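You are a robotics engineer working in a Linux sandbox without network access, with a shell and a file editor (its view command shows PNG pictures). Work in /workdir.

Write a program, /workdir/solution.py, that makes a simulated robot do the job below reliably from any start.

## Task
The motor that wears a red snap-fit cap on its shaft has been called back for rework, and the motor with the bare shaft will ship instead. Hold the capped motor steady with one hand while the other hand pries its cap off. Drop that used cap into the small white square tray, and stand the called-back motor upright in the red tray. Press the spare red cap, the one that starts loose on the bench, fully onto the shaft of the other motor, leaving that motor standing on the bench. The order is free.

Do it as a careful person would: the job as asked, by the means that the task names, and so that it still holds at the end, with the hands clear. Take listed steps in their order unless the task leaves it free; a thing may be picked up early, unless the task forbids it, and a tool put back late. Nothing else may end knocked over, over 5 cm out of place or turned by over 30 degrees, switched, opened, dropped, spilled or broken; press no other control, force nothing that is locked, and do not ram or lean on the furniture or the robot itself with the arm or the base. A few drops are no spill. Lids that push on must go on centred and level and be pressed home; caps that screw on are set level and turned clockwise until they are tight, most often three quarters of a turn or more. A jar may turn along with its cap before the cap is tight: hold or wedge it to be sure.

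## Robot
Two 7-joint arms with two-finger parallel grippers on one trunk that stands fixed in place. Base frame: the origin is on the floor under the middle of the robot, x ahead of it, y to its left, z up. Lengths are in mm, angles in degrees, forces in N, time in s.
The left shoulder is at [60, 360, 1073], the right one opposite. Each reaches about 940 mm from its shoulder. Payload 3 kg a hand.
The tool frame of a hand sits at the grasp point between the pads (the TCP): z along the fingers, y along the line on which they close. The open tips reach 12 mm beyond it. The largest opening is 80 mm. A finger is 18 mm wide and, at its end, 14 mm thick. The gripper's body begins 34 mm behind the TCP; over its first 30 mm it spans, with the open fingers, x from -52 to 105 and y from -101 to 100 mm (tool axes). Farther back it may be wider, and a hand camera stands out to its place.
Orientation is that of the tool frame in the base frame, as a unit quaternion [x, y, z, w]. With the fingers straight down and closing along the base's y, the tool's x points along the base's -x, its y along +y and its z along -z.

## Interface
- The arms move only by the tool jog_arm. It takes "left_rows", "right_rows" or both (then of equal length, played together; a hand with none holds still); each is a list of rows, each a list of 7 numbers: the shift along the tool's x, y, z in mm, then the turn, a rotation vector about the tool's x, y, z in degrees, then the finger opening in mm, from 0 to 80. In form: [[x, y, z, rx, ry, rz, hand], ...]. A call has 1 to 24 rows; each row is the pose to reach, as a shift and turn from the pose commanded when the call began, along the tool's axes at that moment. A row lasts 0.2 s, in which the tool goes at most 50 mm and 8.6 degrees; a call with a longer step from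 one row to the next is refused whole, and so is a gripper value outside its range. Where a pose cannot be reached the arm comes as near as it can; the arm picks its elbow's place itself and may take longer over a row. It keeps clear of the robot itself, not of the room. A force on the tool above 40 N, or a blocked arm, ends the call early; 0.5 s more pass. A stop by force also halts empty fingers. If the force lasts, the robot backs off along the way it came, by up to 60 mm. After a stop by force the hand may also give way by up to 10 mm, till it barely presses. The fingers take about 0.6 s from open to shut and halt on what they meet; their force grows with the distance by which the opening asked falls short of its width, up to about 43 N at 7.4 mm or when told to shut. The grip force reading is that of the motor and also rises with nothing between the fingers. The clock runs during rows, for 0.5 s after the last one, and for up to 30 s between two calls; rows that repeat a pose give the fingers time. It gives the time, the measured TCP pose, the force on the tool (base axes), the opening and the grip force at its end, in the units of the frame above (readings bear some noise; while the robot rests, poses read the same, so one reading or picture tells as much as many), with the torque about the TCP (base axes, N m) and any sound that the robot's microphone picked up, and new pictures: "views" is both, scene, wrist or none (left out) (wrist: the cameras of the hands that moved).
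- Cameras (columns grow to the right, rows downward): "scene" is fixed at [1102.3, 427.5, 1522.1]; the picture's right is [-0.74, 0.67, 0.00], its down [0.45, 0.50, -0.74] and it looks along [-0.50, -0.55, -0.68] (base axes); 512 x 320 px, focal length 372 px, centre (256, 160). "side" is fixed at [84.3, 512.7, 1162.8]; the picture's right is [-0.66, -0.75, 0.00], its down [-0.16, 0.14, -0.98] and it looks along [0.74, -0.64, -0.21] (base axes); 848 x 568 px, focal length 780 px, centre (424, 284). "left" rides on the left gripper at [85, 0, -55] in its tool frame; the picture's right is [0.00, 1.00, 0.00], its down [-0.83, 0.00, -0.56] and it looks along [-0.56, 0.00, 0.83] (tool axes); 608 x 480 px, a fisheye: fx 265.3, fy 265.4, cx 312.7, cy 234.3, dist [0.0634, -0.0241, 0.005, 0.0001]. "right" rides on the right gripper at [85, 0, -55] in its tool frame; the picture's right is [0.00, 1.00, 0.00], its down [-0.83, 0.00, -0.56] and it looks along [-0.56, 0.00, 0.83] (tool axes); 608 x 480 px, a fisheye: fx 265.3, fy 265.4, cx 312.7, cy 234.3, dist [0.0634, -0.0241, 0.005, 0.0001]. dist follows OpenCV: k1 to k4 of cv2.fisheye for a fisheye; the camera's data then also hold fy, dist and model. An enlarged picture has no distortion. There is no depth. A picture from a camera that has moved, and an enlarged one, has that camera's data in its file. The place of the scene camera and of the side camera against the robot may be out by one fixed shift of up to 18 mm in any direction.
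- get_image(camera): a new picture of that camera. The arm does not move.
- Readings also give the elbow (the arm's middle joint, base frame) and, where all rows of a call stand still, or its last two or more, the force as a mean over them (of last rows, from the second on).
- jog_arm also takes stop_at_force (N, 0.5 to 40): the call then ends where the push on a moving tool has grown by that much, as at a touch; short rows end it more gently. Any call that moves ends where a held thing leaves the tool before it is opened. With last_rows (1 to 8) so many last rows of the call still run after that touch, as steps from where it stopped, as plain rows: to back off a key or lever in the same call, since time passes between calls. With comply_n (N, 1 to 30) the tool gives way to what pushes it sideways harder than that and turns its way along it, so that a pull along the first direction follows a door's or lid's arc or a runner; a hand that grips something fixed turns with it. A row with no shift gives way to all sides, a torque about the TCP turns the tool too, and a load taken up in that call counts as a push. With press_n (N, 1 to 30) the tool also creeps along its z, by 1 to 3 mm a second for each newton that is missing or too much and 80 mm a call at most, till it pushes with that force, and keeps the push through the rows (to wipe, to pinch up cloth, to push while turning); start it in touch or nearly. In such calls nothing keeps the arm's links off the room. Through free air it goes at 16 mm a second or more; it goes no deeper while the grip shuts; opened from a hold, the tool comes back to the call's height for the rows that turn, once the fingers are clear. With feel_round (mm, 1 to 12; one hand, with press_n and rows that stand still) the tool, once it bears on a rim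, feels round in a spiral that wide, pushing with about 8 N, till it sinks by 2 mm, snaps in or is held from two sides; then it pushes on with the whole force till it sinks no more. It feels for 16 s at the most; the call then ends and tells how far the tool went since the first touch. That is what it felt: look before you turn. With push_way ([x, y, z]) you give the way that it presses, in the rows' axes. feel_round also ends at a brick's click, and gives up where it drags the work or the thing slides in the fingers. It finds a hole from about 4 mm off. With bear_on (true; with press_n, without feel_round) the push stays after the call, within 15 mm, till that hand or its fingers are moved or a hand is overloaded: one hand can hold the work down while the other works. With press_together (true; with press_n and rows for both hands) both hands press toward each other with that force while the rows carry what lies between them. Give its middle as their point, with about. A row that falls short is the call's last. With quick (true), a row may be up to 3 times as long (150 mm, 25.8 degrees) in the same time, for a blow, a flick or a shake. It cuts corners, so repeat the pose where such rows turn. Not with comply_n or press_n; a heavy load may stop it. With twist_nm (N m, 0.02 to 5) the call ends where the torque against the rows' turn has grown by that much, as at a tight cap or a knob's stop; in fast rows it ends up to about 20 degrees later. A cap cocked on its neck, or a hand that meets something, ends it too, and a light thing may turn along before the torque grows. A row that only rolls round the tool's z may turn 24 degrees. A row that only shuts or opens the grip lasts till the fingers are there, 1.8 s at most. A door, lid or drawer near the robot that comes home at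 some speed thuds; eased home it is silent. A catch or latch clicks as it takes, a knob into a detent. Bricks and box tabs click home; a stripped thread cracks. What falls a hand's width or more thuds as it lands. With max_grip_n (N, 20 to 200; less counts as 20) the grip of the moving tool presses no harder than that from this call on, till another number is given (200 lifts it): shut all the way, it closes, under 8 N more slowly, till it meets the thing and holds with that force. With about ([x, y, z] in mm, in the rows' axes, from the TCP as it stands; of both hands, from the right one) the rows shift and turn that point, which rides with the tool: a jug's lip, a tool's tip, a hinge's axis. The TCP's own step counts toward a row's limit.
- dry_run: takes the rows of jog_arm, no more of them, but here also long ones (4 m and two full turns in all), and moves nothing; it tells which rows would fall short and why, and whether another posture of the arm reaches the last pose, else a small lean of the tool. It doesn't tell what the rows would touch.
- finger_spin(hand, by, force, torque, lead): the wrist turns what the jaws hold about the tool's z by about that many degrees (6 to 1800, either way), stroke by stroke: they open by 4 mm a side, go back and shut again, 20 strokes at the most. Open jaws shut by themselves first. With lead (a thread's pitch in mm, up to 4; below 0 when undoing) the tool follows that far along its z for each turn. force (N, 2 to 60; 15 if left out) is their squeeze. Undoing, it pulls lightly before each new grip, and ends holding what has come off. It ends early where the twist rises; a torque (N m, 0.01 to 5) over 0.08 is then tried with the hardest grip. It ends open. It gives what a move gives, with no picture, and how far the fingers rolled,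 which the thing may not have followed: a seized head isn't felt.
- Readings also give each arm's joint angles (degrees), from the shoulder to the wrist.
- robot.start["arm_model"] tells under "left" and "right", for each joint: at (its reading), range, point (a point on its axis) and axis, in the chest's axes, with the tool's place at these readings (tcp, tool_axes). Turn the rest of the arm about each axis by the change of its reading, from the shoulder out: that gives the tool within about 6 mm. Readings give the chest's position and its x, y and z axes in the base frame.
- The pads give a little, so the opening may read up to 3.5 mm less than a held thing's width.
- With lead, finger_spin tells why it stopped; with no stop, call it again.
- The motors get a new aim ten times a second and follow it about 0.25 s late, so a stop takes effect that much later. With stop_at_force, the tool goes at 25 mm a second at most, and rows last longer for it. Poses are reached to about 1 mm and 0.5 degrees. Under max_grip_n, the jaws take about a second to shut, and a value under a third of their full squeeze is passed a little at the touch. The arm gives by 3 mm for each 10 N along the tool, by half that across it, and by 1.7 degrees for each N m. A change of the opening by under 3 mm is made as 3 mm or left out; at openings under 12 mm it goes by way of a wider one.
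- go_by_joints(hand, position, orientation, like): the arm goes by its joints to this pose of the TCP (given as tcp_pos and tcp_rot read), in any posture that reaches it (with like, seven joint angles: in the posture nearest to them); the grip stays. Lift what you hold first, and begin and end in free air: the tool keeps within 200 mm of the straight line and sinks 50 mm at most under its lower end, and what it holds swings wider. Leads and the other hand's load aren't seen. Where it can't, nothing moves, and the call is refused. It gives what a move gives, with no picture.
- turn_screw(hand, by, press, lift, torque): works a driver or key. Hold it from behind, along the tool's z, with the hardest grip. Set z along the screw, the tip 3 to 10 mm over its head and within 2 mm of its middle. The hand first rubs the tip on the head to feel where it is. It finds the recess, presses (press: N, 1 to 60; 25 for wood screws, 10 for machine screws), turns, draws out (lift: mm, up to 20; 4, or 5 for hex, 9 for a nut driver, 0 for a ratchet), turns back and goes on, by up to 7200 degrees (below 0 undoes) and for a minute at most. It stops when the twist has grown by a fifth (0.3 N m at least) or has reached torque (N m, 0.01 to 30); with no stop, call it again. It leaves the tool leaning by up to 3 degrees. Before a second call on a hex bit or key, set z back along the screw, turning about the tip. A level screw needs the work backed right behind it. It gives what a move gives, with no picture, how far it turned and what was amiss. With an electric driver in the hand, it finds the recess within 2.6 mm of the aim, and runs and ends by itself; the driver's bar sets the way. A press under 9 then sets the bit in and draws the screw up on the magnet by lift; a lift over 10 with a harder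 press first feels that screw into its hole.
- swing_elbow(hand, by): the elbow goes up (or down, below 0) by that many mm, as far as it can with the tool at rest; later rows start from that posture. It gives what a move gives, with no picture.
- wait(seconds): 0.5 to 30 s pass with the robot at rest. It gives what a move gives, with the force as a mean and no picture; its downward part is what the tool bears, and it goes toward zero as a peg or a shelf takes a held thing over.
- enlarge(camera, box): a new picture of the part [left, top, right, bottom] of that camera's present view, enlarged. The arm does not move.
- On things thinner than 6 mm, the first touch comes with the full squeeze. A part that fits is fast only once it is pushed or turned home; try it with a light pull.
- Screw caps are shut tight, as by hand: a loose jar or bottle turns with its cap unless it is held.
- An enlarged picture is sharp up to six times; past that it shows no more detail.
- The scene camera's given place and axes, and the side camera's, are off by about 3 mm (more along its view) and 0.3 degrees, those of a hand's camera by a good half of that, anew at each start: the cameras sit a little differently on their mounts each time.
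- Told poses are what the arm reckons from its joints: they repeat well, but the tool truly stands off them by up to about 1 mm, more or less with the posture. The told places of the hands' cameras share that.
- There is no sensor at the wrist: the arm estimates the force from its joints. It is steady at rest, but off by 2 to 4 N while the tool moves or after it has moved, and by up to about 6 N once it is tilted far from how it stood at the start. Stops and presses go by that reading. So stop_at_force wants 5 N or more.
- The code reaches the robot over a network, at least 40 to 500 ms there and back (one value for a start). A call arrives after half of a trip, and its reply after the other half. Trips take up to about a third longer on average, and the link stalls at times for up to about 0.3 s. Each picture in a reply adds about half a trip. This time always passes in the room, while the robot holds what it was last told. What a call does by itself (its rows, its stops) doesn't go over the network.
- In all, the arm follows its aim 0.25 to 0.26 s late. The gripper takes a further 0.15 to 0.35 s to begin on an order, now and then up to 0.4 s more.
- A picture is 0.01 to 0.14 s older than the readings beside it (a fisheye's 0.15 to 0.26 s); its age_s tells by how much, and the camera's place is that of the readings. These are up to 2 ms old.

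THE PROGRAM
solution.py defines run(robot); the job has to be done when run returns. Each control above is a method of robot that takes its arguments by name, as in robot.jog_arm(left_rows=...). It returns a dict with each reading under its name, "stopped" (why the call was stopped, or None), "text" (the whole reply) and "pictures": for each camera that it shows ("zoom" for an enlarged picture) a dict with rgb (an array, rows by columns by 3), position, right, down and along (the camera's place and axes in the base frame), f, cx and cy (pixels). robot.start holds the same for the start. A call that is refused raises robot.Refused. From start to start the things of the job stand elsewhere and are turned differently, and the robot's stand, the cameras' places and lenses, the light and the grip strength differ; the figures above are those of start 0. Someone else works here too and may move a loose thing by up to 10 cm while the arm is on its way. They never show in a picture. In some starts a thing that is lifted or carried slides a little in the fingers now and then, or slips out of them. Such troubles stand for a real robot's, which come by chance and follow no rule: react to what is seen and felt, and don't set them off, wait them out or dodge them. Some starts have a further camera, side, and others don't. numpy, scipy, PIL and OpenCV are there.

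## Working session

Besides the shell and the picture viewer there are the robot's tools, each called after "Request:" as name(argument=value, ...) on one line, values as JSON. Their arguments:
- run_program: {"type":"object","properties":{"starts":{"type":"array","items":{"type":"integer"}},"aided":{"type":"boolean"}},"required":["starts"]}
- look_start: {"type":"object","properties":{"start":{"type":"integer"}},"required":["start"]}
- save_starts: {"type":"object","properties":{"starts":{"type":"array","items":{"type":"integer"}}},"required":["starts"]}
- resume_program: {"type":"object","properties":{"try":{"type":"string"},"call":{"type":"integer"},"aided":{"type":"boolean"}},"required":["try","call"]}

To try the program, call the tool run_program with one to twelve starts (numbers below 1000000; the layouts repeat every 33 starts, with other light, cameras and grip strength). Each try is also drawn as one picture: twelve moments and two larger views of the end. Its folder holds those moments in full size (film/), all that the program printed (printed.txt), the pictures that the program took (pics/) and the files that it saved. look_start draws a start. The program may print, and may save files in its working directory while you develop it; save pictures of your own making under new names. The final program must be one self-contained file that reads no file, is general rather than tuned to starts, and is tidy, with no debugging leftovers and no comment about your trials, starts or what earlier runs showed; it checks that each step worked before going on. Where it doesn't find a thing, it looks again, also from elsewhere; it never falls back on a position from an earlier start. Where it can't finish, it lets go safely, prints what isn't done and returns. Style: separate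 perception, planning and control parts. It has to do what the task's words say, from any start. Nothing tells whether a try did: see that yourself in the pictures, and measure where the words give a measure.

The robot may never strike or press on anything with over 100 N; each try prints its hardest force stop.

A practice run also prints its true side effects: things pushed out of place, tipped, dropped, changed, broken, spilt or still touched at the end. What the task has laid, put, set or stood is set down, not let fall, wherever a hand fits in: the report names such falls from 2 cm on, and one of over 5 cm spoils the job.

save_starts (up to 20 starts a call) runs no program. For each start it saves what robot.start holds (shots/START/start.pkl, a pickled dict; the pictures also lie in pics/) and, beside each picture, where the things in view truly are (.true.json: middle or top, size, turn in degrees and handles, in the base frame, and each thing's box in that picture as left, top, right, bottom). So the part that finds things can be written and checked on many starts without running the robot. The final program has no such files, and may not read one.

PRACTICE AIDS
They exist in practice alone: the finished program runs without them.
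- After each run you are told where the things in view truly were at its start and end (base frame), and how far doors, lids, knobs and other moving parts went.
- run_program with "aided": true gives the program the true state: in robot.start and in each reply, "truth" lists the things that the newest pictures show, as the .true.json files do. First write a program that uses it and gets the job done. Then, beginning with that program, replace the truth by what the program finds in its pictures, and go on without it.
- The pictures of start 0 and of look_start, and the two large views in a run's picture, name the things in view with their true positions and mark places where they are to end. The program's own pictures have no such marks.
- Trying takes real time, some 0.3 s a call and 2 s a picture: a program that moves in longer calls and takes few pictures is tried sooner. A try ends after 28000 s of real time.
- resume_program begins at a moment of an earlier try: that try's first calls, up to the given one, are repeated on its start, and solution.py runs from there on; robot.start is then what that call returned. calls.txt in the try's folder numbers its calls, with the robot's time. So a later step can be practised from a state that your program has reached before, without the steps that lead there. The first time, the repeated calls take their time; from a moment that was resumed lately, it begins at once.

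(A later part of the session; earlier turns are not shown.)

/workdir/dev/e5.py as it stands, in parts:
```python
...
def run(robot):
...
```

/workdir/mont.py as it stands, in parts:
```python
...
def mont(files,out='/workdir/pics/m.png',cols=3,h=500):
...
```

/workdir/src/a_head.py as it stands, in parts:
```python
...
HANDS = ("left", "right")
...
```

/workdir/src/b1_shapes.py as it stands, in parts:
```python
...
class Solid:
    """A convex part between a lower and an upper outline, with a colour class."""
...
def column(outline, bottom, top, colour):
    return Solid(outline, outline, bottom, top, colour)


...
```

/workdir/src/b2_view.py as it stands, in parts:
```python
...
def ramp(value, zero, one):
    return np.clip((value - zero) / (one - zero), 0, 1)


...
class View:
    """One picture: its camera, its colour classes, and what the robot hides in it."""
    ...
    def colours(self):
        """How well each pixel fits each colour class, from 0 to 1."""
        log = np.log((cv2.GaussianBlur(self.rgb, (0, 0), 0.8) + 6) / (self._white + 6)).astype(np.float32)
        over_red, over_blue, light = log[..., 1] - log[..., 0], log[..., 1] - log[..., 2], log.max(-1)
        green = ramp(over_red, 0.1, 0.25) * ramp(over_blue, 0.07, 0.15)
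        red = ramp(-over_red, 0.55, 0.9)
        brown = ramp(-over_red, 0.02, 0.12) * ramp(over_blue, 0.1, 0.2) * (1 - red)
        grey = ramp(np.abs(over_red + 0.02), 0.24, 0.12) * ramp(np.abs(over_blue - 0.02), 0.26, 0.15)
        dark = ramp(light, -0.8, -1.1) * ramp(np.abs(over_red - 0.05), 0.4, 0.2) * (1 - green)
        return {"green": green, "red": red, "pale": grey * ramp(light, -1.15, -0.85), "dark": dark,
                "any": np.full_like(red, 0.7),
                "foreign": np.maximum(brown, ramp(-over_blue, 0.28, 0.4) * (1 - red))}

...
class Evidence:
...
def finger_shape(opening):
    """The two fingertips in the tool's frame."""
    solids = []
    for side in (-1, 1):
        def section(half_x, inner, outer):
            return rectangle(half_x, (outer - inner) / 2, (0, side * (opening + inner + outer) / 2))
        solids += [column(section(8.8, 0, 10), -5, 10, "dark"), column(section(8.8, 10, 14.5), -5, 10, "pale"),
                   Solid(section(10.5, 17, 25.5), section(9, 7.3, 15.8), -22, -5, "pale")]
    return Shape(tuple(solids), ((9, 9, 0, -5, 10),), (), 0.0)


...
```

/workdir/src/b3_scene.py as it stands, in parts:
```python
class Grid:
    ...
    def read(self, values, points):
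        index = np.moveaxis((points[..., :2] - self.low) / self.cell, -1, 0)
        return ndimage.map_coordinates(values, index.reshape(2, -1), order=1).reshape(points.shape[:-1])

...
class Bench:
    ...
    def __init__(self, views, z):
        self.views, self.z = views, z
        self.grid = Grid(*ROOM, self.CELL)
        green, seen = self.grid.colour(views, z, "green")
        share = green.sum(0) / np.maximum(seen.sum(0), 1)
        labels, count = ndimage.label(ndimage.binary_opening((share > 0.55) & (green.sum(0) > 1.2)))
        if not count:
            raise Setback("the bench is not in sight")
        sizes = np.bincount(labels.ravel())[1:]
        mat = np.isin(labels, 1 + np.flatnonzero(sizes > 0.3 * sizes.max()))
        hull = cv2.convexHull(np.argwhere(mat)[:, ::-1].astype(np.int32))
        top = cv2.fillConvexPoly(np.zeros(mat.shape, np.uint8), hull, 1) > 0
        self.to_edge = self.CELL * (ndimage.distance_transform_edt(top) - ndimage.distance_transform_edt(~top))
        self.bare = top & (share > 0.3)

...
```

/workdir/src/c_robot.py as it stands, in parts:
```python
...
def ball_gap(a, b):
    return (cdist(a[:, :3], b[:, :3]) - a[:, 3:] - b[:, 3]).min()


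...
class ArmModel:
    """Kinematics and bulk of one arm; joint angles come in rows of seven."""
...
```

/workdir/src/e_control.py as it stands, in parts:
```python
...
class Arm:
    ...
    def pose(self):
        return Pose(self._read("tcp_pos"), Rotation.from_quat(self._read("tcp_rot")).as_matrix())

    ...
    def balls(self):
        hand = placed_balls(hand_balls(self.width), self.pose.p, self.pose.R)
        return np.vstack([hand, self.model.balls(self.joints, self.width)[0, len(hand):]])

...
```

```bash
cd /workdir && cat src/c_robot.py src/d1_motion.py src/e_control.py
```

```text
# =============================================================================
# Robot model
# =============================================================================

def balls(xs, ys, zs, radius):
    """Rows of x, y, z and radius."""
    return lattice(xs, ys, zs, [radius])


GRIPPER_BALLS = np.vstack([
    balls([-12, 12], np.linspace(-93, 93, 17), [-42], 8),
    balls([0], np.linspace(-82, 82, 9), [-60], 22),
    balls([0], np.linspace(-78, 78, 7), [-90], 27),
    balls([-47, -34], [-16, 0, 16], [-50, -64, -78], 6),
    balls([92], [0], [-65], 20),
    [[73, 0, -76, 9], [58, 0, -83, 9], [43, 0, -90, 9], [0, 65, -128, 26], [0, -82, -115, 18]],
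    [[0, 0, -128, 48], [0, 0, -160, 48], [0, 0, -207, 58], [0, 0, -255, 52]]])
FINGER_BALLS = np.vstack([balls([-5, 5], [4, 10], [-2, 8], 4.5), [[0, 14, -12, 10], [0, 17, -26, 11]]])


def hand_balls(opening):
    """Balls that fill the hand, in the tool's frame; the fingers come first."""
    finger = FINGER_BALLS + [0, opening / 2, 0, 0]
    return np.vstack([finger, finger * [1, -1, 1, 1], GRIPPER_BALLS])


def placed_balls(local, p, R):
    """Balls of a body's frame at many poses of that body."""
    centres = local[:, :3] @ np.swapaxes(R, -1, -2) + p[..., None, :]
    return np.concatenate([centres, np.broadcast_to(local[:, 3:], centres.shape[:-1] + (1,))], -1)


def ball_gap(a, b):
    return (cdist(a[:, :3], b[:, :3]) - a[:, 3:] - b[:, 3]).min()


def stacked(poses):
    return np.array([pose.p for pose in poses]), np.array([pose.R for pose in poses])


class ArmModel:
    """Kinematics and bulk of one arm; joint angles come in rows of seven."""

    LEVER = 300.0      # weighs a turn of the tool against a shift
    MARGIN = np.array([8.0, 5.0, 8.0, 5.0, 8.0, 6.0, 7.0])

    def __init__(self, start, hand):
        model = start["arm_model"][hand]
        chest = Pose(np.array(start["chest position"]), np.array(start["chest axes"]).T)
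        self.home = np.array(model["at"], float)
        self.low, self.high = np.array(model["range"], float).T
        self.points = chest.to_world(model["point"])
        self.axes = unit(np.array(model["axis"]) @ chest.R.T)
        axes = chest.R @ np.array(model["tool_axes"]).T
        self.tool = Pose(chest.to_world(model["tcp"]), from_rotvec(to_rotvec(axes)))
        self.shoulder = self.points[1]
        self.link_balls = self._link_balls()
        bends = np.tile(self.home, (90, 1))
        bends[:, 3] = np.arange(90)
        spans = np.linalg.norm(self._chain(bends)[2][:, 5] - self.shoulder, axis=1)
        self.low[3] = spans.argmax() + 4.0
        self.reach = spans.max() + np.linalg.norm(self.tool.p - self.points[5])

    def _link_balls(self):
        """Balls of the upper arm and the forearm, by the joint that carries them."""
        shoulder, upper, elbow, wrist = self.points[1:5]
        along = self.axes[4] * np.sign(self.axes[4] @ (wrist - elbow))
        side = self.axes[5]
        upper_arm = [[*(shoulder + s * (upper - shoulder)), 72] for s in (0, 0.25, 0.5, 0.75)]
        upper_arm += [[*(elbow + s * self.axes[3]), 62] for s in (-55, 0, 55)]
        forearm = [[*(wrist - back * along + out * side), radius] for back, out, radius in (
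            (320, 0, 65), (265, 0, 62), (215, 10, 60), (165, 55, 48), (115, 80, 42),
            (65, 88, 42), (0, 75, 56), (0, 35, 57), (0, 0, 57))]
        return {2: np.array(upper_arm), 4: np.array(forearm)}

    def _chain(self, q):
        """Each link's turn and shift from its home, and each joint's point and axis."""
        R, t = np.tile(np.eye(3), (len(q), 1, 1)), np.zeros((len(q), 3))
        links = []
        for i in range(7):
            point, axis = R @ self.points[i] + t, R @ self.axes[i]
            R = R @ turn(self.axes[i], q[:, i] - self.home[i])
            t = point - R @ self.points[i]
            links.append((R, t, point, axis))
        return [np.stack(part, 1) for part in zip(*links)]

    def _tool(self, R, t):
        return R[:, 6] @ self.tool.p + t[:, 6], R[:, 6] @ self.tool.R

    def pose(self, q):
        p, R = self._tool(*self._chain(np.atleast_2d(q))[:2])
        return Pose(p[0], R[0])

    def balls(self, q, opening):
        R, t, _, _ = self._chain(np.atleast_2d(q))
        parts = [placed_balls(hand_balls(opening), *self._tool(R, t))]
        parts += [placed_balls(local, t[:, i], R[:, i]) for i, local in self.link_balls.items()]
        return np.concatenate(parts, 1)

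    def slack(self, q):
        """How far the joints are from their limits, in margins."""
        return (np.minimum(q - self.low, self.high - q) / self.MARGIN).min(-1)

    def _step(self, q, p, R, settle):
        """One damped step toward the poses; also tells which are already met."""
        link_R, link_t, points, axes = self._chain(q)
        at_p, at_R = self._tool(link_R, link_t)
        error = np.hstack([(p - at_p) / self.LEVER, np.radians(to_rotvec(R @ np.swapaxes(at_R, 1, 2)))])
        size = np.linalg.norm(error, axis=1, keepdims=True)
        columns = np.concatenate([np.cross(axes, at_p[:, None] - points) / self.LEVER, axes], 2)
        jacobian = np.swapaxes(columns, 1, 2)
        drift = np.zeros(q.shape + (1,))
        drift[:, 2, 0] = -settle * np.radians(q[:, 2])
        wanted = (error * np.minimum(1, 0.4 / (size + 1e-9)))[..., None] - jacobian @ drift
        damping = (3e-4 + 0.05 * np.minimum(size, 0.4))[..., None] * np.eye(6)
        step = columns @ np.linalg.solve(jacobian @ columns + damping, wanted) + drift
        return q + np.degrees(step[..., 0]), size[:, 0] < 1.5e-3

    def solve(self, poses):
        """Elbow-up postures for many poses, and which of them are good."""
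        p, R = stacked(poses)
        q = np.tile([0.0, 30.0, 0.0, 95.0, 0.0, 45.0, 0.0], (len(p), 1))
        swing = azimuth(p - self.shoulder) - azimuth(self.pose(q[0]).p - self.shoulder)
        q[:, 0] = swing * self.axes[0, 2]
        link_R, link_t, _, axes = self._chain(q)
        at_R = self._tool(link_R, link_t)[1]
        rest = np.swapaxes(at_R, 1, 2) @ R
        roll = np.degrees(np.arctan2(rest[:, 1, 0] - rest[:, 0, 1], rest[:, 0, 0] + rest[:, 1, 1]))
        q[:, 6] = roll * np.sum(axes[:, 6] * at_R[:, :, 2], 1)
        met = np.zeros(len(p), bool)
        busy = np.linalg.norm(p - self.shoulder, axis=1) < self.reach
        for count in range(40):
            if not busy.any():
                break
            q[busy], met[busy] = self._step(q[busy], p[busy], R[busy], 0.15 * (count < 10))
            q[:, :6] = np.clip(q, self.low + 1.3 * self.MARGIN, self.high - 1.3 * self.MARGIN)[:, :6]
            busy &= ~met | (count < 10)
        middle = (self.low[6] + self.high[6]) / 2
        q[:, 6] = middle + wrap(q[:, 6] - middle)
        return q, met & (self.slack(q) > 1)

    def follow(self, q, poses):
        """Postures after a short straight move of each row to its pose, and which are good."""
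        p, R = stacked(poses)
        for _ in range(12):
            q, met = self._step(q, p, R, 0.0)
            q = np.clip(q, self.low + 0.3 * self.MARGIN, self.high - 0.3 * self.MARGIN)
            if met.all():
                break
        return q, met


# =============================================================================
# Planning
# =============================================================================

@dataclass(frozen=True, eq=False)
class Scene:
    bench: Bench
    things: dict
    headroom: float = 0.0    # kept over the whole bench while it is not known what stands on it

    def with_thing(self, name, thing):
        return replace(self, things={**self.things, name: thing})

    def without(self, *names):
        return replace(self, things={name: thing for name, thing in self.things.items() if name not in names})

    def clearance(self, balls, close_to=()):
        """For each set of balls, the room left beyond what has to be kept; less is kept from the work in hand."""
        points, radii = balls[..., :3], balls[..., 3]
        room = points[..., 2] - self.bench.z - self.headroom - 1.5
        room = np.minimum(room, np.hypot(points[..., 0], points[..., 1]) - 110)
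        if not self.headroom:
            room = np.minimum(room, self.bench.to_foreign(points) - 12)
        room = room - radii
        for name, thing in self.things.items():
            near = np.sum((points - thing.middle) ** 2, -1) < (radii + 1.3 * thing.shape.prisms[0][0] + 70) ** 2
            kept = 2.0 if name in close_to else 5.0
            room[near] = np.minimum(room[near], thing.distance(points[near]) - radii[near] - kept)
        return room.min(-1)


def joint_path(model, scene, start, goal, opening, other_arm):
    """Postures between which the arm can swing freely from start to goal."""
    def room(postures):
        arm = model.balls(postures, opening)
        return np.minimum(scene.clearance(arm) - 15, [ball_gap(one, other_arm) - 25 for one in arm])

    lack = np.minimum(room(np.array([start, goal])) - 3, 0)

    def free(a, b):
        postures = np.linspace(a, b, int(np.abs(b - a).max() / 3) + 2)
        from_ends = np.abs(postures[:, None] - [start, goal]).max(-1)
        return (room(postures) > (lack * ramp(from_ends, 25, 6)).min(1)).all()

    if free(start, goal):
        return [goal]
    random = np.random.default_rng(0)
    trees = [[[start]], [[goal]]]
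    for count in range(500):
        tree, facing = trees[count % 2], trees[1 - count % 2]
        branch = tree[random.integers(len(tree))]
        wander = random.normal(0, min(2 + count / 4, 25), 7) - [0, random.uniform(8, 35), 0, 0, 0, 0, 0]
        posture = np.clip(branch[-1] + wander, model.low + model.MARGIN, model.high - model.MARGIN)
        if posture[1] < -50 or not free(branch[-1], posture):
            continue
        tree.append(branch + [posture])
        for other in sorted(facing, key=len)[:2] + facing[2:][-2:]:
            if free(posture, other[-1]):
                path = tree[-1] + other[::-1]
                return (path[::-1] if count % 2 else path)[1:]
    raise Setback("there is no free way for the arm")


def lookouts(models, bench):
    """Hands and postures that see the bench from above, each adding most to those before it."""
    cells = bench.grid.at_height(bench.z)[bench.to_edge > 0][::7]
    cells = cells[np.any([np.linalg.norm(cells - m.shoulder, axis=1) < m.reach + 40 for m in models.values()], 0)]
    options = []
    for hand, model in models.items():
        ground = np.r_[model.shoulder[:2], bench.z + 290]
        poses = [Pose(ground + out * heading(toward), tool_axes(toward, 25, True))
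                 for toward in range(-60, 61, 10) for out in (520, 620, 720)]
        for pose, q, good in zip(poses, *model.solve(poses)):
            sight = pose.to_local(cells) - [85, 0, -55]
            if good and bench.inset(pose.p) > -120:
                hidden = np.degrees(np.arctan2(-sight[:, 0], sight[:, 2])) > 50
                options.append((hand, q, np.exp(-(np.linalg.norm(sight, axis=1) / 520) ** 4) * np.where(hidden, 0.4, 1)))
    unseen = np.ones(len(cells))
    while options:
        hand, q, cover = options.pop(int(np.argmax([cover @ unseen for _, _, cover in options])))
        unseen *= 1 - 0.8 * cover
        options = [option for option in options if option[0] != hand or np.abs(option[1] - q).max() > 12]
        yield hand, q


# =============================================================================
# Control
# =============================================================================

OPEN = 80.0


class Arm:
    """One arm with its gripper and its camera."""

    def __init__(self, robot, hand, readings):
        self.robot, self.hand, self.readings = robot, hand, readings
        self.model = ArmModel(robot.start, hand)
        self.aim = self.pose
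        self.opening = min(self.width, OPEN)
        self.mount_error = np.zeros(3)
        self.heard = ""

    def _read(self, name):
        return np.array(self.readings[f"{self.hand}_{name}"], float)

    @property
    def pose(self):
        return Pose(self._read("tcp_pos"), Rotation.from_quat(self._read("tcp_rot")).as_matrix())

    @property
    def joints(self):
        return self._read("joint angles")

    @property
    def width(self):
        return float(self._read("gripper_width"))

    @property
    def force(self):
        return self._read("wrist_force")

    @property
    def balls(self):
        hand = placed_balls(hand_balls(self.width), self.pose.p, self.pose.R)
        return np.vstack([hand, self.model.balls(self.joints, self.width)[0, len(hand):]])

    def _take(self, reply):
        self.readings.update(reply)
        self.heard += str(reply.get("heard", ""))
        return reply["stopped"]

    def _jog(self, poses, **options):
        """One call through the poses; tells why it stopped early, if it did."""
        rows = [[*self.aim.to_local(pose.p), *to_rotvec(self.aim.R.T @ pose.R), self.opening] for pose in poses]
        stopped = self._take(self.robot.jog_arm(**{f"{self.hand}_rows": np.round(rows, 3).tolist()}, **options))
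        self.aim = self.pose if stopped else poses[-1]
        return stopped

    def move(self, *poses, speed=20.0):
        """Go through free air along straight lines, so many mm a row."""
        steps = steps_along([self.aim, *poses], speed, min(speed / 3, 8.0))
        for first in range(0, len(steps), 24):
            stopped = self._jog(steps[first:first + 24])
            distance, angle = self.aim.gap(self.pose)
            if stopped or distance > 4 or angle > 3:
                self.aim = self.pose
                raise Setback(stopped or f"the {self.hand} hand fell short by {distance:.0f} mm")

    def feel_to(self, pose, force=8.0):
        """Go slowly toward a pose and stop at a touch; tells whether there was one."""
        steps = self.aim.steps_to(pose, 4.0, 3.0)
        return any(self._jog(steps[first:first + 24], stop_at_force=force) for first in range(0, len(steps), 24))

    def nudge(self, shift):
        """Shift the aim a little, whatever the hand bears on."""
        return self._jog([self.aim.shifted(shift)] * 3)

    def set_opening(self, opening):
        if opening != self.opening:
            self.opening = opening
            self._jog([self.aim] * 3)

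    def swing(self, postures):
        """Go by the joints from posture to posture, in pieces short enough to keep to the planned way."""
        for goal in postures:
            pieces = int(np.max(np.abs(goal - self.joints) / [50, 50, 50, 60, 70, 70, 130])) + 1
            for q in np.linspace(self.joints, goal, pieces + 1)[1:]:
                pose = self.model.pose(q)
                stopped = self._take(self.robot.go_by_joints(
                    hand=self.hand, position=pose.p.tolist(), like=q.tolist(),
                    orientation=Rotation.from_matrix(pose.R).as_quat().tolist()))
                self.aim = self.pose if stopped else pose
                if stopped:
                    raise Setback(stopped)

    def rest(self):
        self._take(self.robot.wait(seconds=0.5))

    def picture(self):
        return self.robot.get_image(camera=self.hand)["pictures"][self.hand]

    def view(self, other, picture=None):
        """A picture of the hand's camera as a view, with the camera at its true place."""
        picture = picture or self.picture()
        position = picture["position"] + self.pose.R @ self.mount_error
        return View({**picture, "position": position}, np.vstack([self.balls, other.balls]))

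    def close_view(self, other, wide, points, margin):
        """An enlarged view of the points and so many mm around them."""
        uv = wide.project(np.array(points))
        if (uv < 0).any() or (uv > wide.size).any():
            return wide
        half = max(np.ptp(uv, axis=0).max() / 2 + margin / min(wide.mm_per_pixel(p) for p in points), 50)
        middle = (uv.min(0) + uv.max(0)) / 2
        box = np.clip([middle - half, middle + half], 0, wide.size).astype(int).ravel().tolist()
        return self.view(other, self.robot.enlarge(camera=self.hand, box=box)["pictures"]["zoom"])
```

```bash
cd /workdir && cat dev/common.py dev/e5.py dev/t6.py tr.py mont.py
```

```text
import sys,pickle,time,glob,os; sys.path[:0]=['/workdir']
from mont import mont
for _f in sorted(glob.glob('/workdir/src/*.py')): exec(compile(open(_f).read(),_f,'exec'))
np.set_printoptions(precision=2,suppress=True,linewidth=200)
def draw(view,things,k=1,crop=None):
    im=cv2.resize(view.rgb.astype(np.uint8),None,fx=k,fy=k,interpolation=cv2.INTER_CUBIC)
    for t in things:
        pts,_=t.shape.edge_points(t.pose.to_local(view.eye),5/k*view.mm_per_pixel(t.middle))
        uv,ok=view.locate(t.pose.to_world(pts))
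        for u in uv[ok]: cv2.circle(im,tuple(int(x) for x in np.round(((u+.5)*k-.5)*8)),8,(255,255,0),-1,cv2.LINE_AA,3)
    return im
import pickle,time
def run(robot):
    rd=dict(robot.start); arms={h:Arm(robot,h,rd) for h in HANDS}; P=robot.start['pictures']; t=time.time()
    for h,a in arms.items(): a.mount_error=mount_error(P[h],a.pose,a.width)
    allb=np.vstack([a.balls for a in arms.values()])
    views=[a.view(arms[OTHER[h]],P[h]) for h,a in arms.items()]; fixed=[View(P[c],allb) for c in P if c not in HANDS]
    z=rough_bench_height(views+fixed,min(a.pose.p[2] for a in arms.values())); bench=Bench(views+fixed,z); scene=Scene(bench,{},220)
    L=list(itertools.islice(lookouts({h:a.model for h,a in arms.items()},bench),5))
    def go(a,q): a.swing(joint_path(a.model,scene,a.joints,q,80,arms[OTHER[a.hand]].balls))
    for h in HANDS:
        o=arms[OTHER[h]]; go(o,np.array([-30,-30,0,135,0,75,-90.]))
        for hh,q in sorted(L,key=lambda l:l[1][0]):
            if hh==h: go(arms[h],q); arms[h].rest(); views.append(arms[h].view(o))
    print(z,time.time()-t)
    pickle.dump([{k:(x.astype(np.uint8) if k=='rgb' else (x.p,x.R) if k=='camera' else x) for k,x in v.__dict__.items() if k in('rgb','size','camera','eye','focal','centre','bend','robot_balls')} for v in views],open('views.pkl','wb'))
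exec(open('/workdir/dev/common.py').read())
from tr import truth
class Fake: pass
out=[]
for s in range(33):
    r=Fake(); r.start=pickle.load(open(f'/workdir/shots/{s}/start.pkl','rb')); rd=dict(r.start); arms={h:Arm(r,h,rd) for h in HANDS}; P=r.start['pictures']; t=time.time()
    allb=np.vstack([a.balls for a in arms.values()]); V=[View(P[c],allb) for c in P if c!='side']
    B=[t for t in truth(s) if t['name']=='finished motor'][0]['foot_top_z'][0]
    z=rough_bench_height(V,min(a.pose.p[2] for a in arms.values())); b=Bench(V,z)
    L=list(itertools.islice(lookouts({h:a.model for h,a in arms.items()},b),5))
    print(s,round(z-B),end='; ')
    im=np.dstack([b.bare*0,b.bare*150,(b.to_edge>0)*150]).astype(np.uint8).copy()
    for h,q in L: cv2.circle(im,tuple(int(v) for v in ((arms[h].model.pose(q).p[:2]-b.grid.low)/10)[::-1]),2,(255,255,255),-1)
    for t in truth(s):
        if t['name'] in('finished motor','white counting cup','red rework tray'): cv2.circle(im,tuple(int(v) for v in ((t.get('centre',t.get('top'))[:2]-b.grid.low)/10)[::-1]),2,(255,0,0),-1)
    out.append(im)
mont(out,cols=6,h=125)
import json,glob,pickle,sys
def truth(s):
    out=[]
    for f in glob.glob(f'/workdir/shots/{s}/pics/*.true.json'):
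        for t in json.load(open(f))['things']:
            t=dict(t); t.pop('box',None)
            if t not in out: out.append(t)
    return out
if __name__=='__main__':
  for s in map(int,sys.argv[1:]):
    st=pickle.load(open(f'shots/{s}/start.pkl','rb'))
    print(s, st['left_tcp_pos'],st['right_tcp_pos'],st['chest position'],list(st['pictures']),st['pictures']['scene']['position'],st['pictures']['scene']['f'])
    for t in sorted(truth(s),key=lambda t:t['name']):
        print('    ',t['name'],t.get('centre',t.get('top')),t.get('size'),t.get('yaw'),t.get('tilt'),t.get('foot_top_z'))
import sys
from PIL import Image
def mont(files,out='/workdir/pics/m.png',cols=3,h=500):
    ims=[Image.open(f).convert('RGB') if isinstance(f,str) else Image.fromarray(f) for f in files]
    ims=[i.resize((int(i.width*h/i.height),h)) for i in ims]
    rows=[ims[i:i+cols] for i in range(0,len(ims),cols)]
    W=Image.new('RGB',(max(sum(i.width for i in r) for r in rows),h*len(rows)))
    for j,r in enumerate(rows):
        x=0
        for i in r: W.paste(i,(x,j*h)); x+=i.width
    W.save(out)
if __name__=='__main__': mont(sys.argv[3:],cols=int(sys.argv[1]),h=int(sys.argv[2]))
```

```bash
cd /workdir && python mont.py 2 400 start0/pics/000_scene.png start0/pics/000_side.png start0/pics/000_left.png start0/pics/000_right.png && python tr.py 0 4
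```

```text
0 [533.1, 232.4, 1083.3] [495.4, -180.5, 1078.7] [-0.0, -0.0, 1073.0] ['scene', 'right', 'left', 'side'] [1102.3  427.5 1522.1] 372.3
     finished motor [855.0, 176.0, 841.0] [60.0, 62.0, 84.0] -110.0 0 [799.0, 883.0]
     finished motor [657.0, 44.0, 841.0] [60.0, 62.0, 84.0] 20.0 0 [799.0, 883.0]
     motor shaft [657.0, 43.0, 899.0] None None None None
     red rework tray [858.0, 37.0, 803.0] [176.0, 126.0] 178.0 None None
     shaft cap [854.0, 176.0, 903.0] [17.0, 17.0, 25.0] -110.0 0 [890.0, 915.0]
     white counting cup [832.0, -357.0, 819.0] [120.0, 120.0, 40.0] 105.0 0 [799.0, 839.0]
4 [418.5, 488.4, 1147.5] [482.2, 56.3, 1126.4] [-0.0, -0.0, 1072.8] ['scene', 'right', 'left', 'side'] [ 389.7  830.3 1633.1] 311.2
     finished motor [516.0, 508.0, 838.0] [60.0, 62.0, 84.0] 147.0 0 [796.0, 880.0]
     finished motor [735.0, 430.0, 838.0] [60.0, 62.0, 84.0] -46.0 0 [796.0, 880.0]
     front carton flap [881.0, 2.0, 981.0] None None None None
     motor shaft [734.0, 429.0, 895.0] None None None None
     red rework tray [645.0, 685.0, 800.0] [176.0, 126.0] -136.0 None None
     red rework tray [644.0, 685.0, 818.0] [200.0, 150.0, 45.0] -136.0 0 [796.0, 841.0]
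     shaft cap [517.0, 509.0, 900.0] [17.0, 17.0, 25.0] 147.0 0 [887.0, 912.0]
     shaft cap [711.0, 494.0, 808.0] [17.0, 17.0, 25.0] 129.0 0 [796.0, 821.0]
     white counting cup [894.0, 233.0, 816.0] [120.0, 120.0, 40.0] -33.0 0 [796.0, 836.0]
```

View /workdir/pics/m.png

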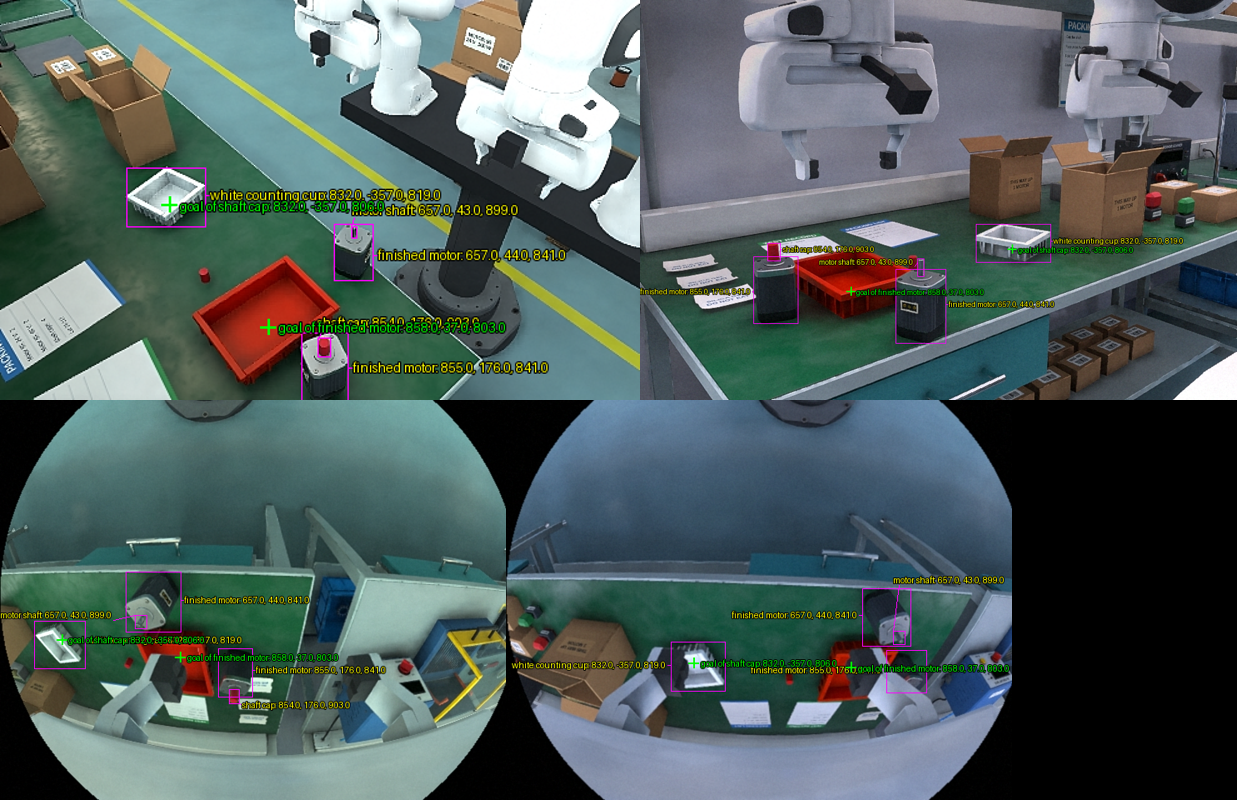

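```bash
cd /workdir && cat > dev/t7.py <<'E'
exec(open('/workdir/dev/common.py').read())
out=[]
for s in map(int,sys.argv[1:]):
    P=pickle.load(open(f'/workdir/shots/{s}/start.pkl','rb'))['pictures']
    for c in ('left','right','scene'):
        v=View(P[c],np.zeros((0,4))); C=v.colours
        out+= [v.rgb.astype(np.uint8),(255*np.dstack([np.maximum(C['red'],C['foreign']*.6),np.maximum(C['green'],C['foreign']*.6),C['pale']])).astype(np.uint8)]
mont(out,cols=6,h=200)
E
python dev/t7.py 4 9 17 18 25
```

```text
(no output)
```

View /workdir/pics/m.png

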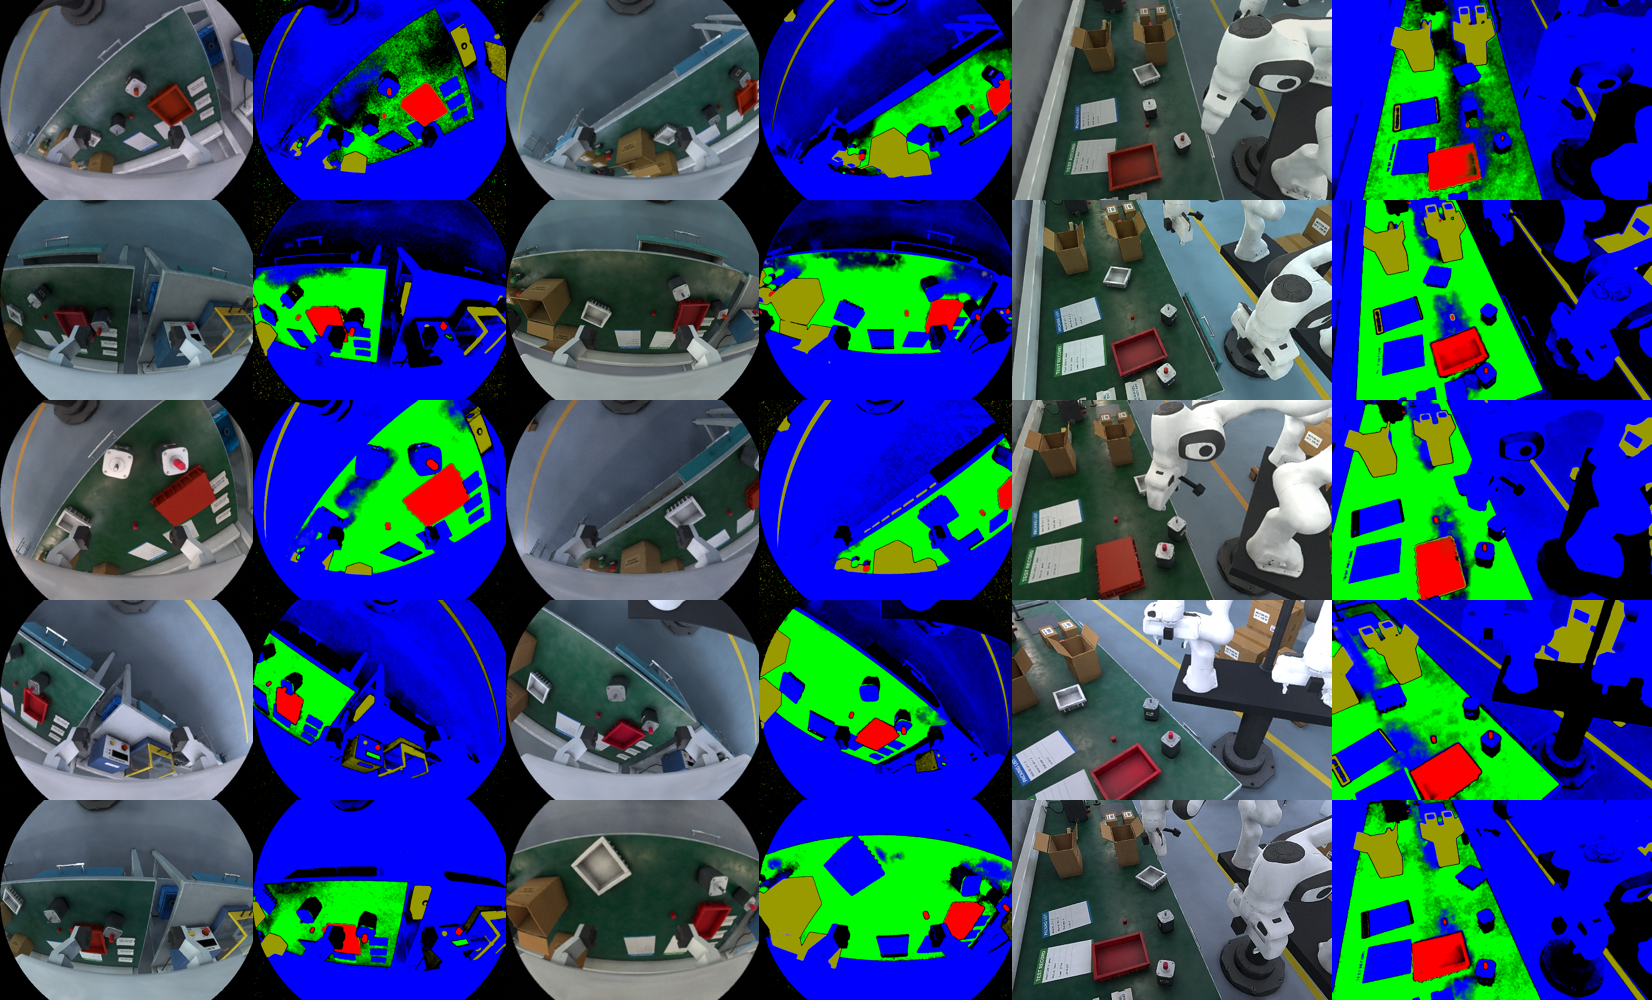

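```bash
cd /workdir && python - <<'E'
import re
p='src/b2_view.py'; s=open(p).read()
s=s.replace("""        green = ramp(over_red, 0.1, 0.25) * ramp(over_blue, 0.07, 0.15)
""","""        tint = np.median(np.r_[over_blue[(over_red > 0.17) & (over_blue > 0.05)], np.full(500, 0.25)])
        green = ramp(over_red, 0.08, 0.2) * ramp(over_blue, 0.25 * tint, 0.55 * tint)
""")
open(p,'w').write(s)
p='src/b3_scene.py'; s=open(p).read()
s=s.replace("ndimage.binary_opening((share > 0.55) & (green.sum(0) > 1.2))","ndimage.binary_opening(share > 0.6)")
s=s.replace("sizes > 0.3 * sizes.max()","sizes > 0.1 * sizes.max()")
open(p,'w').write(s)
E
python dev/t6.py
```

```text
0 5; 1 2; 2 8; 3 6; 4 -5; 5 12; 6 18; 7 5; 8 0; 9 9; 10 -2; 11 9; 12 8; 13 4; 14 4; 15 7; 16 1; 17 -2; 18 10; 19 14; 20 25; 21 4; 22 7; 23 6; 24 10; 25 2; 26 6; 27 3; 28 7; 29 5; 30 2; 31 8; 32 -6; 
```

View /workdir/pics/m.png

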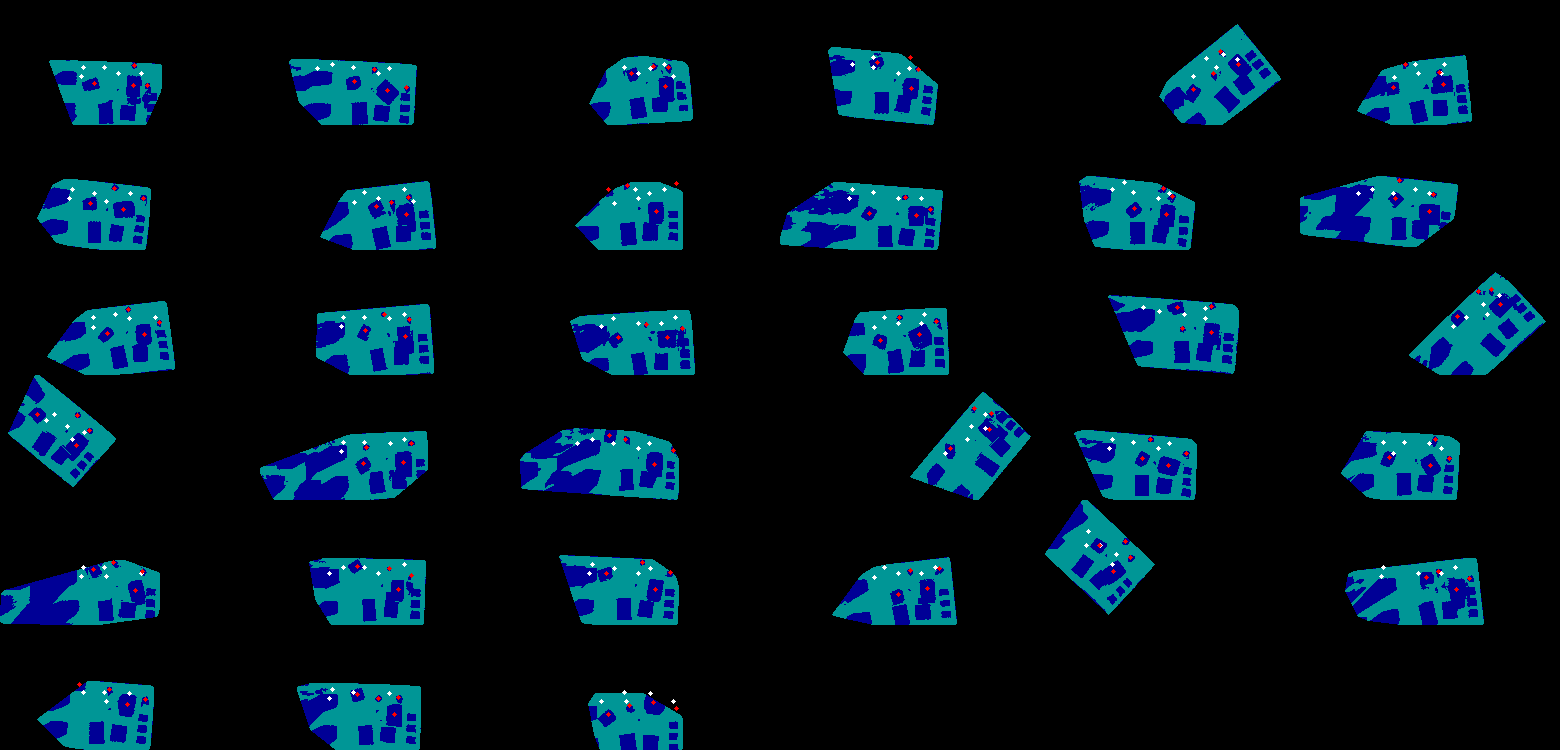

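```bash
cd /workdir && python - <<'E'
p='src/b2_view.py'; s=open(p).read()
s=s.replace("""column(section(8.8, 0, 10), -5, 10, "dark"), column(section(8.8, 10, 14.5), -5, 10, "pale"),
                   Solid(section(10.5, 17, 25.5), section(9, 7.3, 15.8), -22, -5, "pale")]""","""column(section(8.8, 0, 10), -4.2, 10.8, "dark"),
                   column(section(8.8, 10, 14.5), -4.2, 10.8, "pale"),
                   Solid(section(10.5, 17, 25.5), section(9, 7.3, 15.8), -21.2, -4.2, "pale")]""")
open(p,'w').write(s)
p='src/d1_motion.py'; s=open(p).read()
s=s.replace("[bench.to_edge > 0][::7]","[bench.to_edge > -50][::7]")
open(p,'w').write(s)
E
cat src/*.py dev/e5.py > solution.py
```

```text
(no output)
```

Request:
run_program(starts=[0,4,5], aided=true)

```text
start 0: the program crashed; ended at 0 s after 0 calls; force stops 0; side effects: none; picture: runs/008_start0/film.png
truly, at the start (base frame, mm): finished motor middle [855.0, 176.0, 841.0], turned -110.0 degrees; shaft cap middle [854.0, 176.0, 903.0], turned -110.0 degrees; white counting cup middle [832.0, -357.0, 819.0], turned 105.0 degrees; red rework tray top [858.0, 37.0, 803.0], turned 178.0 degrees; finished motor middle [657.0, 44.0, 841.0], turned 20.0 degrees; motor shaft middle [657.0, 43.0, 899.0], turned to 0.0 degrees (shut 0.0, open 360.0)
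truly, at the end (base frame, mm): finished motor middle [855.0, 176.0, 841.0], turned -110.0 degrees; shaft cap middle [854.0, 176.0, 903.0], turned -110.0 degrees; white counting cup middle [832.0, -357.0, 819.0], turned 105.0 degrees; red rework tray top [858.0, 37.0, 803.0], turned 178.0 degrees; finished motor middle [657.0, 44.0, 841.0], turned 20.0 degrees; motor shaft middle [657.0, 43.0, 899.0], turned to 0.0 degrees (shut 0.0, open 360.0)
truly, parts that move: motor shaft turns from 0 (shut) to 360 (open) degrees: 0 at the start, 0 to 0 on the way, 0 at the end
Traceback (most recent call last):
  File "solution.py", line 1086, in run
    o=arms[OTHER[h]]; go(o,np.array([-30,-30,0,135,0,75,-90.]))
                      ~~^^^^^^^^^^^^^^^^^^^^^^^^^^^^^^^^^^^^^^^
  File "solution.py", line 1084, in go
    def go(a,q): a.swing(joint_path(a.model,scene,a.joints,q,80,arms[OTHER[a.hand]].balls))
                         ~~~~~~~~~~^^^^^^^^^^^^^^^^^^^^^^^^^^^^^^^^^^^^^^^^^^^^^^^^^^^^^^^
  File "solution.py", line 937, in joint_path
    raise Setback("there is no free way for the arm")
<run_path>.Setback: there is no free way for the arm

start 4: the program crashed; ended at 0 s after 0 calls; force stops 0; side effects: none; picture: runs/008_start4/film.png
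truly, at the start (base frame, mm): finished motor middle [516.0, 508.0, 838.0], turned 147.0 degrees; shaft cap middle [517.0, 509.0, 900.0], turned 147.0 degrees; white counting cup middle [894.0, 233.0, 816.0], turned -33.0 degrees; red rework tray top [645.0, 685.0, 800.0], turned -136.0 degrees; finished motor middle [735.0, 430.0, 838.0], turned -46.0 degrees; motor shaft middle [734.0, 429.0, 895.0], turned to -0.0 degrees (shut 0.0, open 360.0); front carton flap middle [881.0, 2.0, 981.0], turned to 142.5 degrees (shut 0.0, open 150.0); shaft cap middle [711.0, 494.0, 808.0], turned 129.0 degrees; red rework tray middle [644.0, 685.0, 818.0], turned -136.0 degrees
truly, at the end (base frame, mm): finished motor middle [516.0, 508.0, 838.0], turned 147.0 degrees; shaft cap middle [517.0, 509.0, 900.0], turned 147.0 degrees; white counting cup middle [894.0, 233.0, 816.0], turned -33.0 degrees; red rework tray top [645.0, 685.0, 800.0], turned -136.0 degrees; finished motor middle [735.0, 430.0, 838.0], turned -46.0 degrees; motor shaft middle [734.0, 429.0, 895.0], turned to -0.0 degrees (shut 0.0, open 360.0); front carton flap middle [881.0, 2.0, 981.0], turned to 142.5 degrees (shut 0.0, open 150.0); shaft cap middle [711.0, 494.0, 808.0], turned 129.0 degrees; red rework tray middle [644.0, 685.0, 818.0], turned -136.0 degrees
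truly, parts that move: motor shaft turns from 0 (shut) to 360 (open) degrees: -0 at the start, -0 to -0 on the way, -0 at the end; front carton flap turns from 0 (shut) to 150 (open) degrees: 142.5 at the start, 142.5 to 142.5 on the way, 142.5 at the end
Traceback (most recent call last):
  File "solution.py", line 1086, in run
    o=arms[OTHER[h]]; go(o,np.array([-30,-30,0,135,0,75,-90.]))
                      ~~^^^^^^^^^^^^^^^^^^^^^^^^^^^^^^^^^^^^^^^
  File "solution.py", line 1084, in go
    def go(a,q): a.swing(joint_path(a.model,scene,a.joints,q,80,arms[OTHER[a.hand]].balls))
                         ~~~~~~~~~~^^^^^^^^^^^^^^^^^^^^^^^^^^^^^^^^^^^^^^^^^^^^^^^^^^^^^^^
  File "solution.py", line 937, in joint_path
    raise Setback("there is no free way for the arm")
<run_path>.Setback: there is no free way for the arm

start 5: the program crashed; ended at 0 s after 0 calls; force stops 0; side effects: none; picture: runs/008_start5/film.png
truly, at the start (base frame, mm): finished motor middle [723.0, 90.0, 835.0], turned -171.0 degrees; shaft cap middle [723.0, 91.0, 897.0], turned -171.0 degrees; white counting cup middle [879.0, -369.0, 813.0], turned -174.0 degrees; red rework tray top [841.0, 131.0, 797.0], turned -83.0 degrees; finished motor middle [647.0, -245.0, 835.0], turned -145.0 degrees; motor shaft middle [646.0, -244.0, 892.0], turned to -0.0 degrees (shut 0.0, open 360.0); front carton flap middle [742.0, -542.0, 976.0], turned to 148.5 degrees (shut 0.0, open 150.0); red rework tray middle [841.0, 131.0, 815.0], turned -83.0 degrees
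truly, at the end (base frame, mm): finished motor middle [723.0, 90.0, 835.0], turned -171.0 degrees; shaft cap middle [723.0, 91.0, 897.0], turned -171.0 degrees; white counting cup middle [879.0, -369.0, 813.0], turned -174.0 degrees; red rework tray top [841.0, 131.0, 797.0], turned -83.0 degrees; finished motor middle [647.0, -245.0, 835.0], turned -145.0 degrees; motor shaft middle [646.0, -244.0, 892.0], turned to -0.0 degrees (shut 0.0, open 360.0); front carton flap middle [742.0, -542.0, 976.0], turned to 148.5 degrees (shut 0.0, open 150.0); red rework tray middle [841.0, 131.0, 815.0], turned -83.0 degrees
truly, parts that move: motor shaft turns from 0 (shut) to 360 (open) degrees: -0 at the start, -0 to -0 on the way, -0 at the end; front carton flap turns from 0 (shut) to 150 (open) degrees: 148.5 at the start, 148.5 to 148.5 on the way, 148.5 at the end
Traceback (most recent call last):
  File "solution.py", line 1086, in run
    o=arms[OTHER[h]]; go(o,np.array([-30,-30,0,135,0,75,-90.]))
                      ~~^^^^^^^^^^^^^^^^^^^^^^^^^^^^^^^^^^^^^^^
  File "solution.py", line 1084, in go
    def go(a,q): a.swing(joint_path(a.model,scene,a.joints,q,80,arms[OTHER[a.hand]].balls))
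                         ~~~~~~~~~~^^^^^^^^^^^^^^^^^^^^^^^^^^^^^^^^^^^^^^^^^^^^^^^^^^^^^^^
  File "solution.py", line 937, in joint_path
    raise Setback("there is no free way for the arm")
<run_path>.Setback: there is no free way for the arm
```

```bash
cd /workdir && cat > dev/t8.py <<'E'
exec(open('/workdir/dev/common.py').read())
class Fake: pass
r=Fake(); r.start=pickle.load(open(f'/workdir/shots/0/start.pkl','rb')); rd=dict(r.start); arms={h:Arm(r,h,rd) for h in HANDS}
a=arms['right']; print(a.model.low,a.model.high,a.model.points)
for q in (a.joints,np.array([-30,-30,0,135,0,75,-90.]),np.array([-30,-30,0,120,0,75,-90.])):
    P=a.model.pose(q); print(P.p,P.R[:,2]); b=a.model.balls(q,80)[0]; print((b[:,2]-b[:,3]).min(),(b[:,2]-b[:,3]).argmin(),len(b),ball_gap(b,arms['left'].balls))
print(b[-16:])
E
python dev/t8.py
```

```text
[-164.  -99. -164.   31. -164.  -33. -209.] [164.  99. 164. 174. 164. 179. 119.] [[  59.93 -360.01 1073.  ]
 [  59.93 -360.01 1073.  ]
 [ -11.78 -378.3  1380.2 ]
 [  62.53 -347.91 1399.4 ]
 [ 412.86 -211.58 1285.5 ]
 [ 412.86 -211.58 1285.5 ]
 [ 495.16 -180.4  1178.5 ]]
[ 495.39 -180.6  1078.29] [ 0. -0. -1.]
1001.0 98 114 205.7414713873274
[ 400.8  -556.99 1161.23] [-0. -0. -1.]
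1000.999564061282 98 114 442.37713818254383
[ 437.45 -578.15 1293.25] [ 0.22 -0.13 -0.97]
1000.999564061282 98 114 442.37713818254383
[[  59.93 -360.02 1073.     72.  ]
 [  25.72 -340.25 1141.41   72.  ]
 [  -8.48 -320.49 1209.82   72.  ]
 [ -42.69 -300.73 1278.23   72.  ]
 [ -42.52 -364.33 1387.96   62.  ]
 [ -15.01 -316.7  1387.96   62.  ]
 [  12.5  -269.08 1387.96   62.  ]
 [  40.44 -348.73 1470.46   65.  ]
 [  88.07 -376.24 1470.45   62.  ]
 [ 136.37 -392.58 1470.45   60.  ]
 [ 202.17 -378.62 1470.45   48.  ]
 [ 257.97 -381.98 1470.45   42.  ]
 [ 305.27 -400.06 1470.45   42.  ]
 [ 355.05 -443.83 1470.45   56.  ]
 [ 335.05 -478.47 1470.45   57.  ]
 [ 317.54 -508.78 1470.45   57.  ]]
```

```bash
cd /workdir && sed -i 's/for s in (0, 0.25, 0.5, 0.75)\]/for s in (0.5, 0.75)]/' src/c_robot.py && cat > dev/t8.py <<'E'
exec(open('/workdir/dev/common.py').read())
class Fake:
    def __init__(s,k):
        s.start=pickle.load(open(f'/workdir/shots/{k}/start.pkl','rb')); s.m={h:ArmModel(s.start,h) for h in HANDS}; s.n=0
    def go_by_joints(s,hand,position,like,orientation):
        s.n+=1
        return {hand+'_tcp_pos':position,hand+'_tcp_rot':orientation,hand+'_joint angles':like,'stopped':None}
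    def wait(s,**k): return {'stopped':None}
    def get_image(s,camera): return s.start
exec(open('/workdir/dev/e5.py').read())
os.chdir('/tmp')
for k in range(33):
    r=Fake(k)
    try: run(r); print(k,r.n)
    except Setback as e: print(k,e,r.n)
E
python dev/t8.py | paste - - - - - -; cat src/*.py dev/e5.py > solution.py
```

```text
813.7 1.3499126434326172	0 8	811.8 1.305046796798706	1 9	810.5 1.273116111755371	2 10
802.0 1.31170654296875	3 9	796.4000000000001 1.3242833614349365	4 9	799.5999999999999 1.2525386810302734	5 8
814.9000000000001 1.2927074432373047	6 9	814.4000000000001 1.2793591022491455	7 8	808.5999999999999 1.2860774993896484	8 9
794.5999999999999 1.3720099925994873	9 9	802.2 1.3509142398834229	10 9	802.9000000000001 1.370492935180664	11 9
799.3 1.364628791809082	12 9	809.2 1.405655860900879	13 9	824.3 1.4336605072021484	14 9
816.8 1.4348547458648682	15 8	813.8 1.385718822479248	16 10	802.5999999999999 1.3602972030639648	17 9
808.5 1.3697717189788818	18 8	816.5999999999999 1.3864376544952393	19 9	814.8 1.3290255069732666	20 9
811.5 1.4435453414916992	21 9	816.4000000000001 1.395124912261963	22 9	798.7 1.4241559505462646	23 9
818.9000000000001 1.3760149478912354	24 8	799.0999999999999 1.3960602283477783	25 9	799.8 1.3149394989013672	26 9
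798.8 1.3851256370544434	27 9	823.7 1.3783700466156006	28 8	805.3 1.32896089553833	29 9
804.0 1.3525049686431885	30 9	811.5 1.3753376007080078	31 9	810.4000000000001 1.3316261768341064	32 8
```

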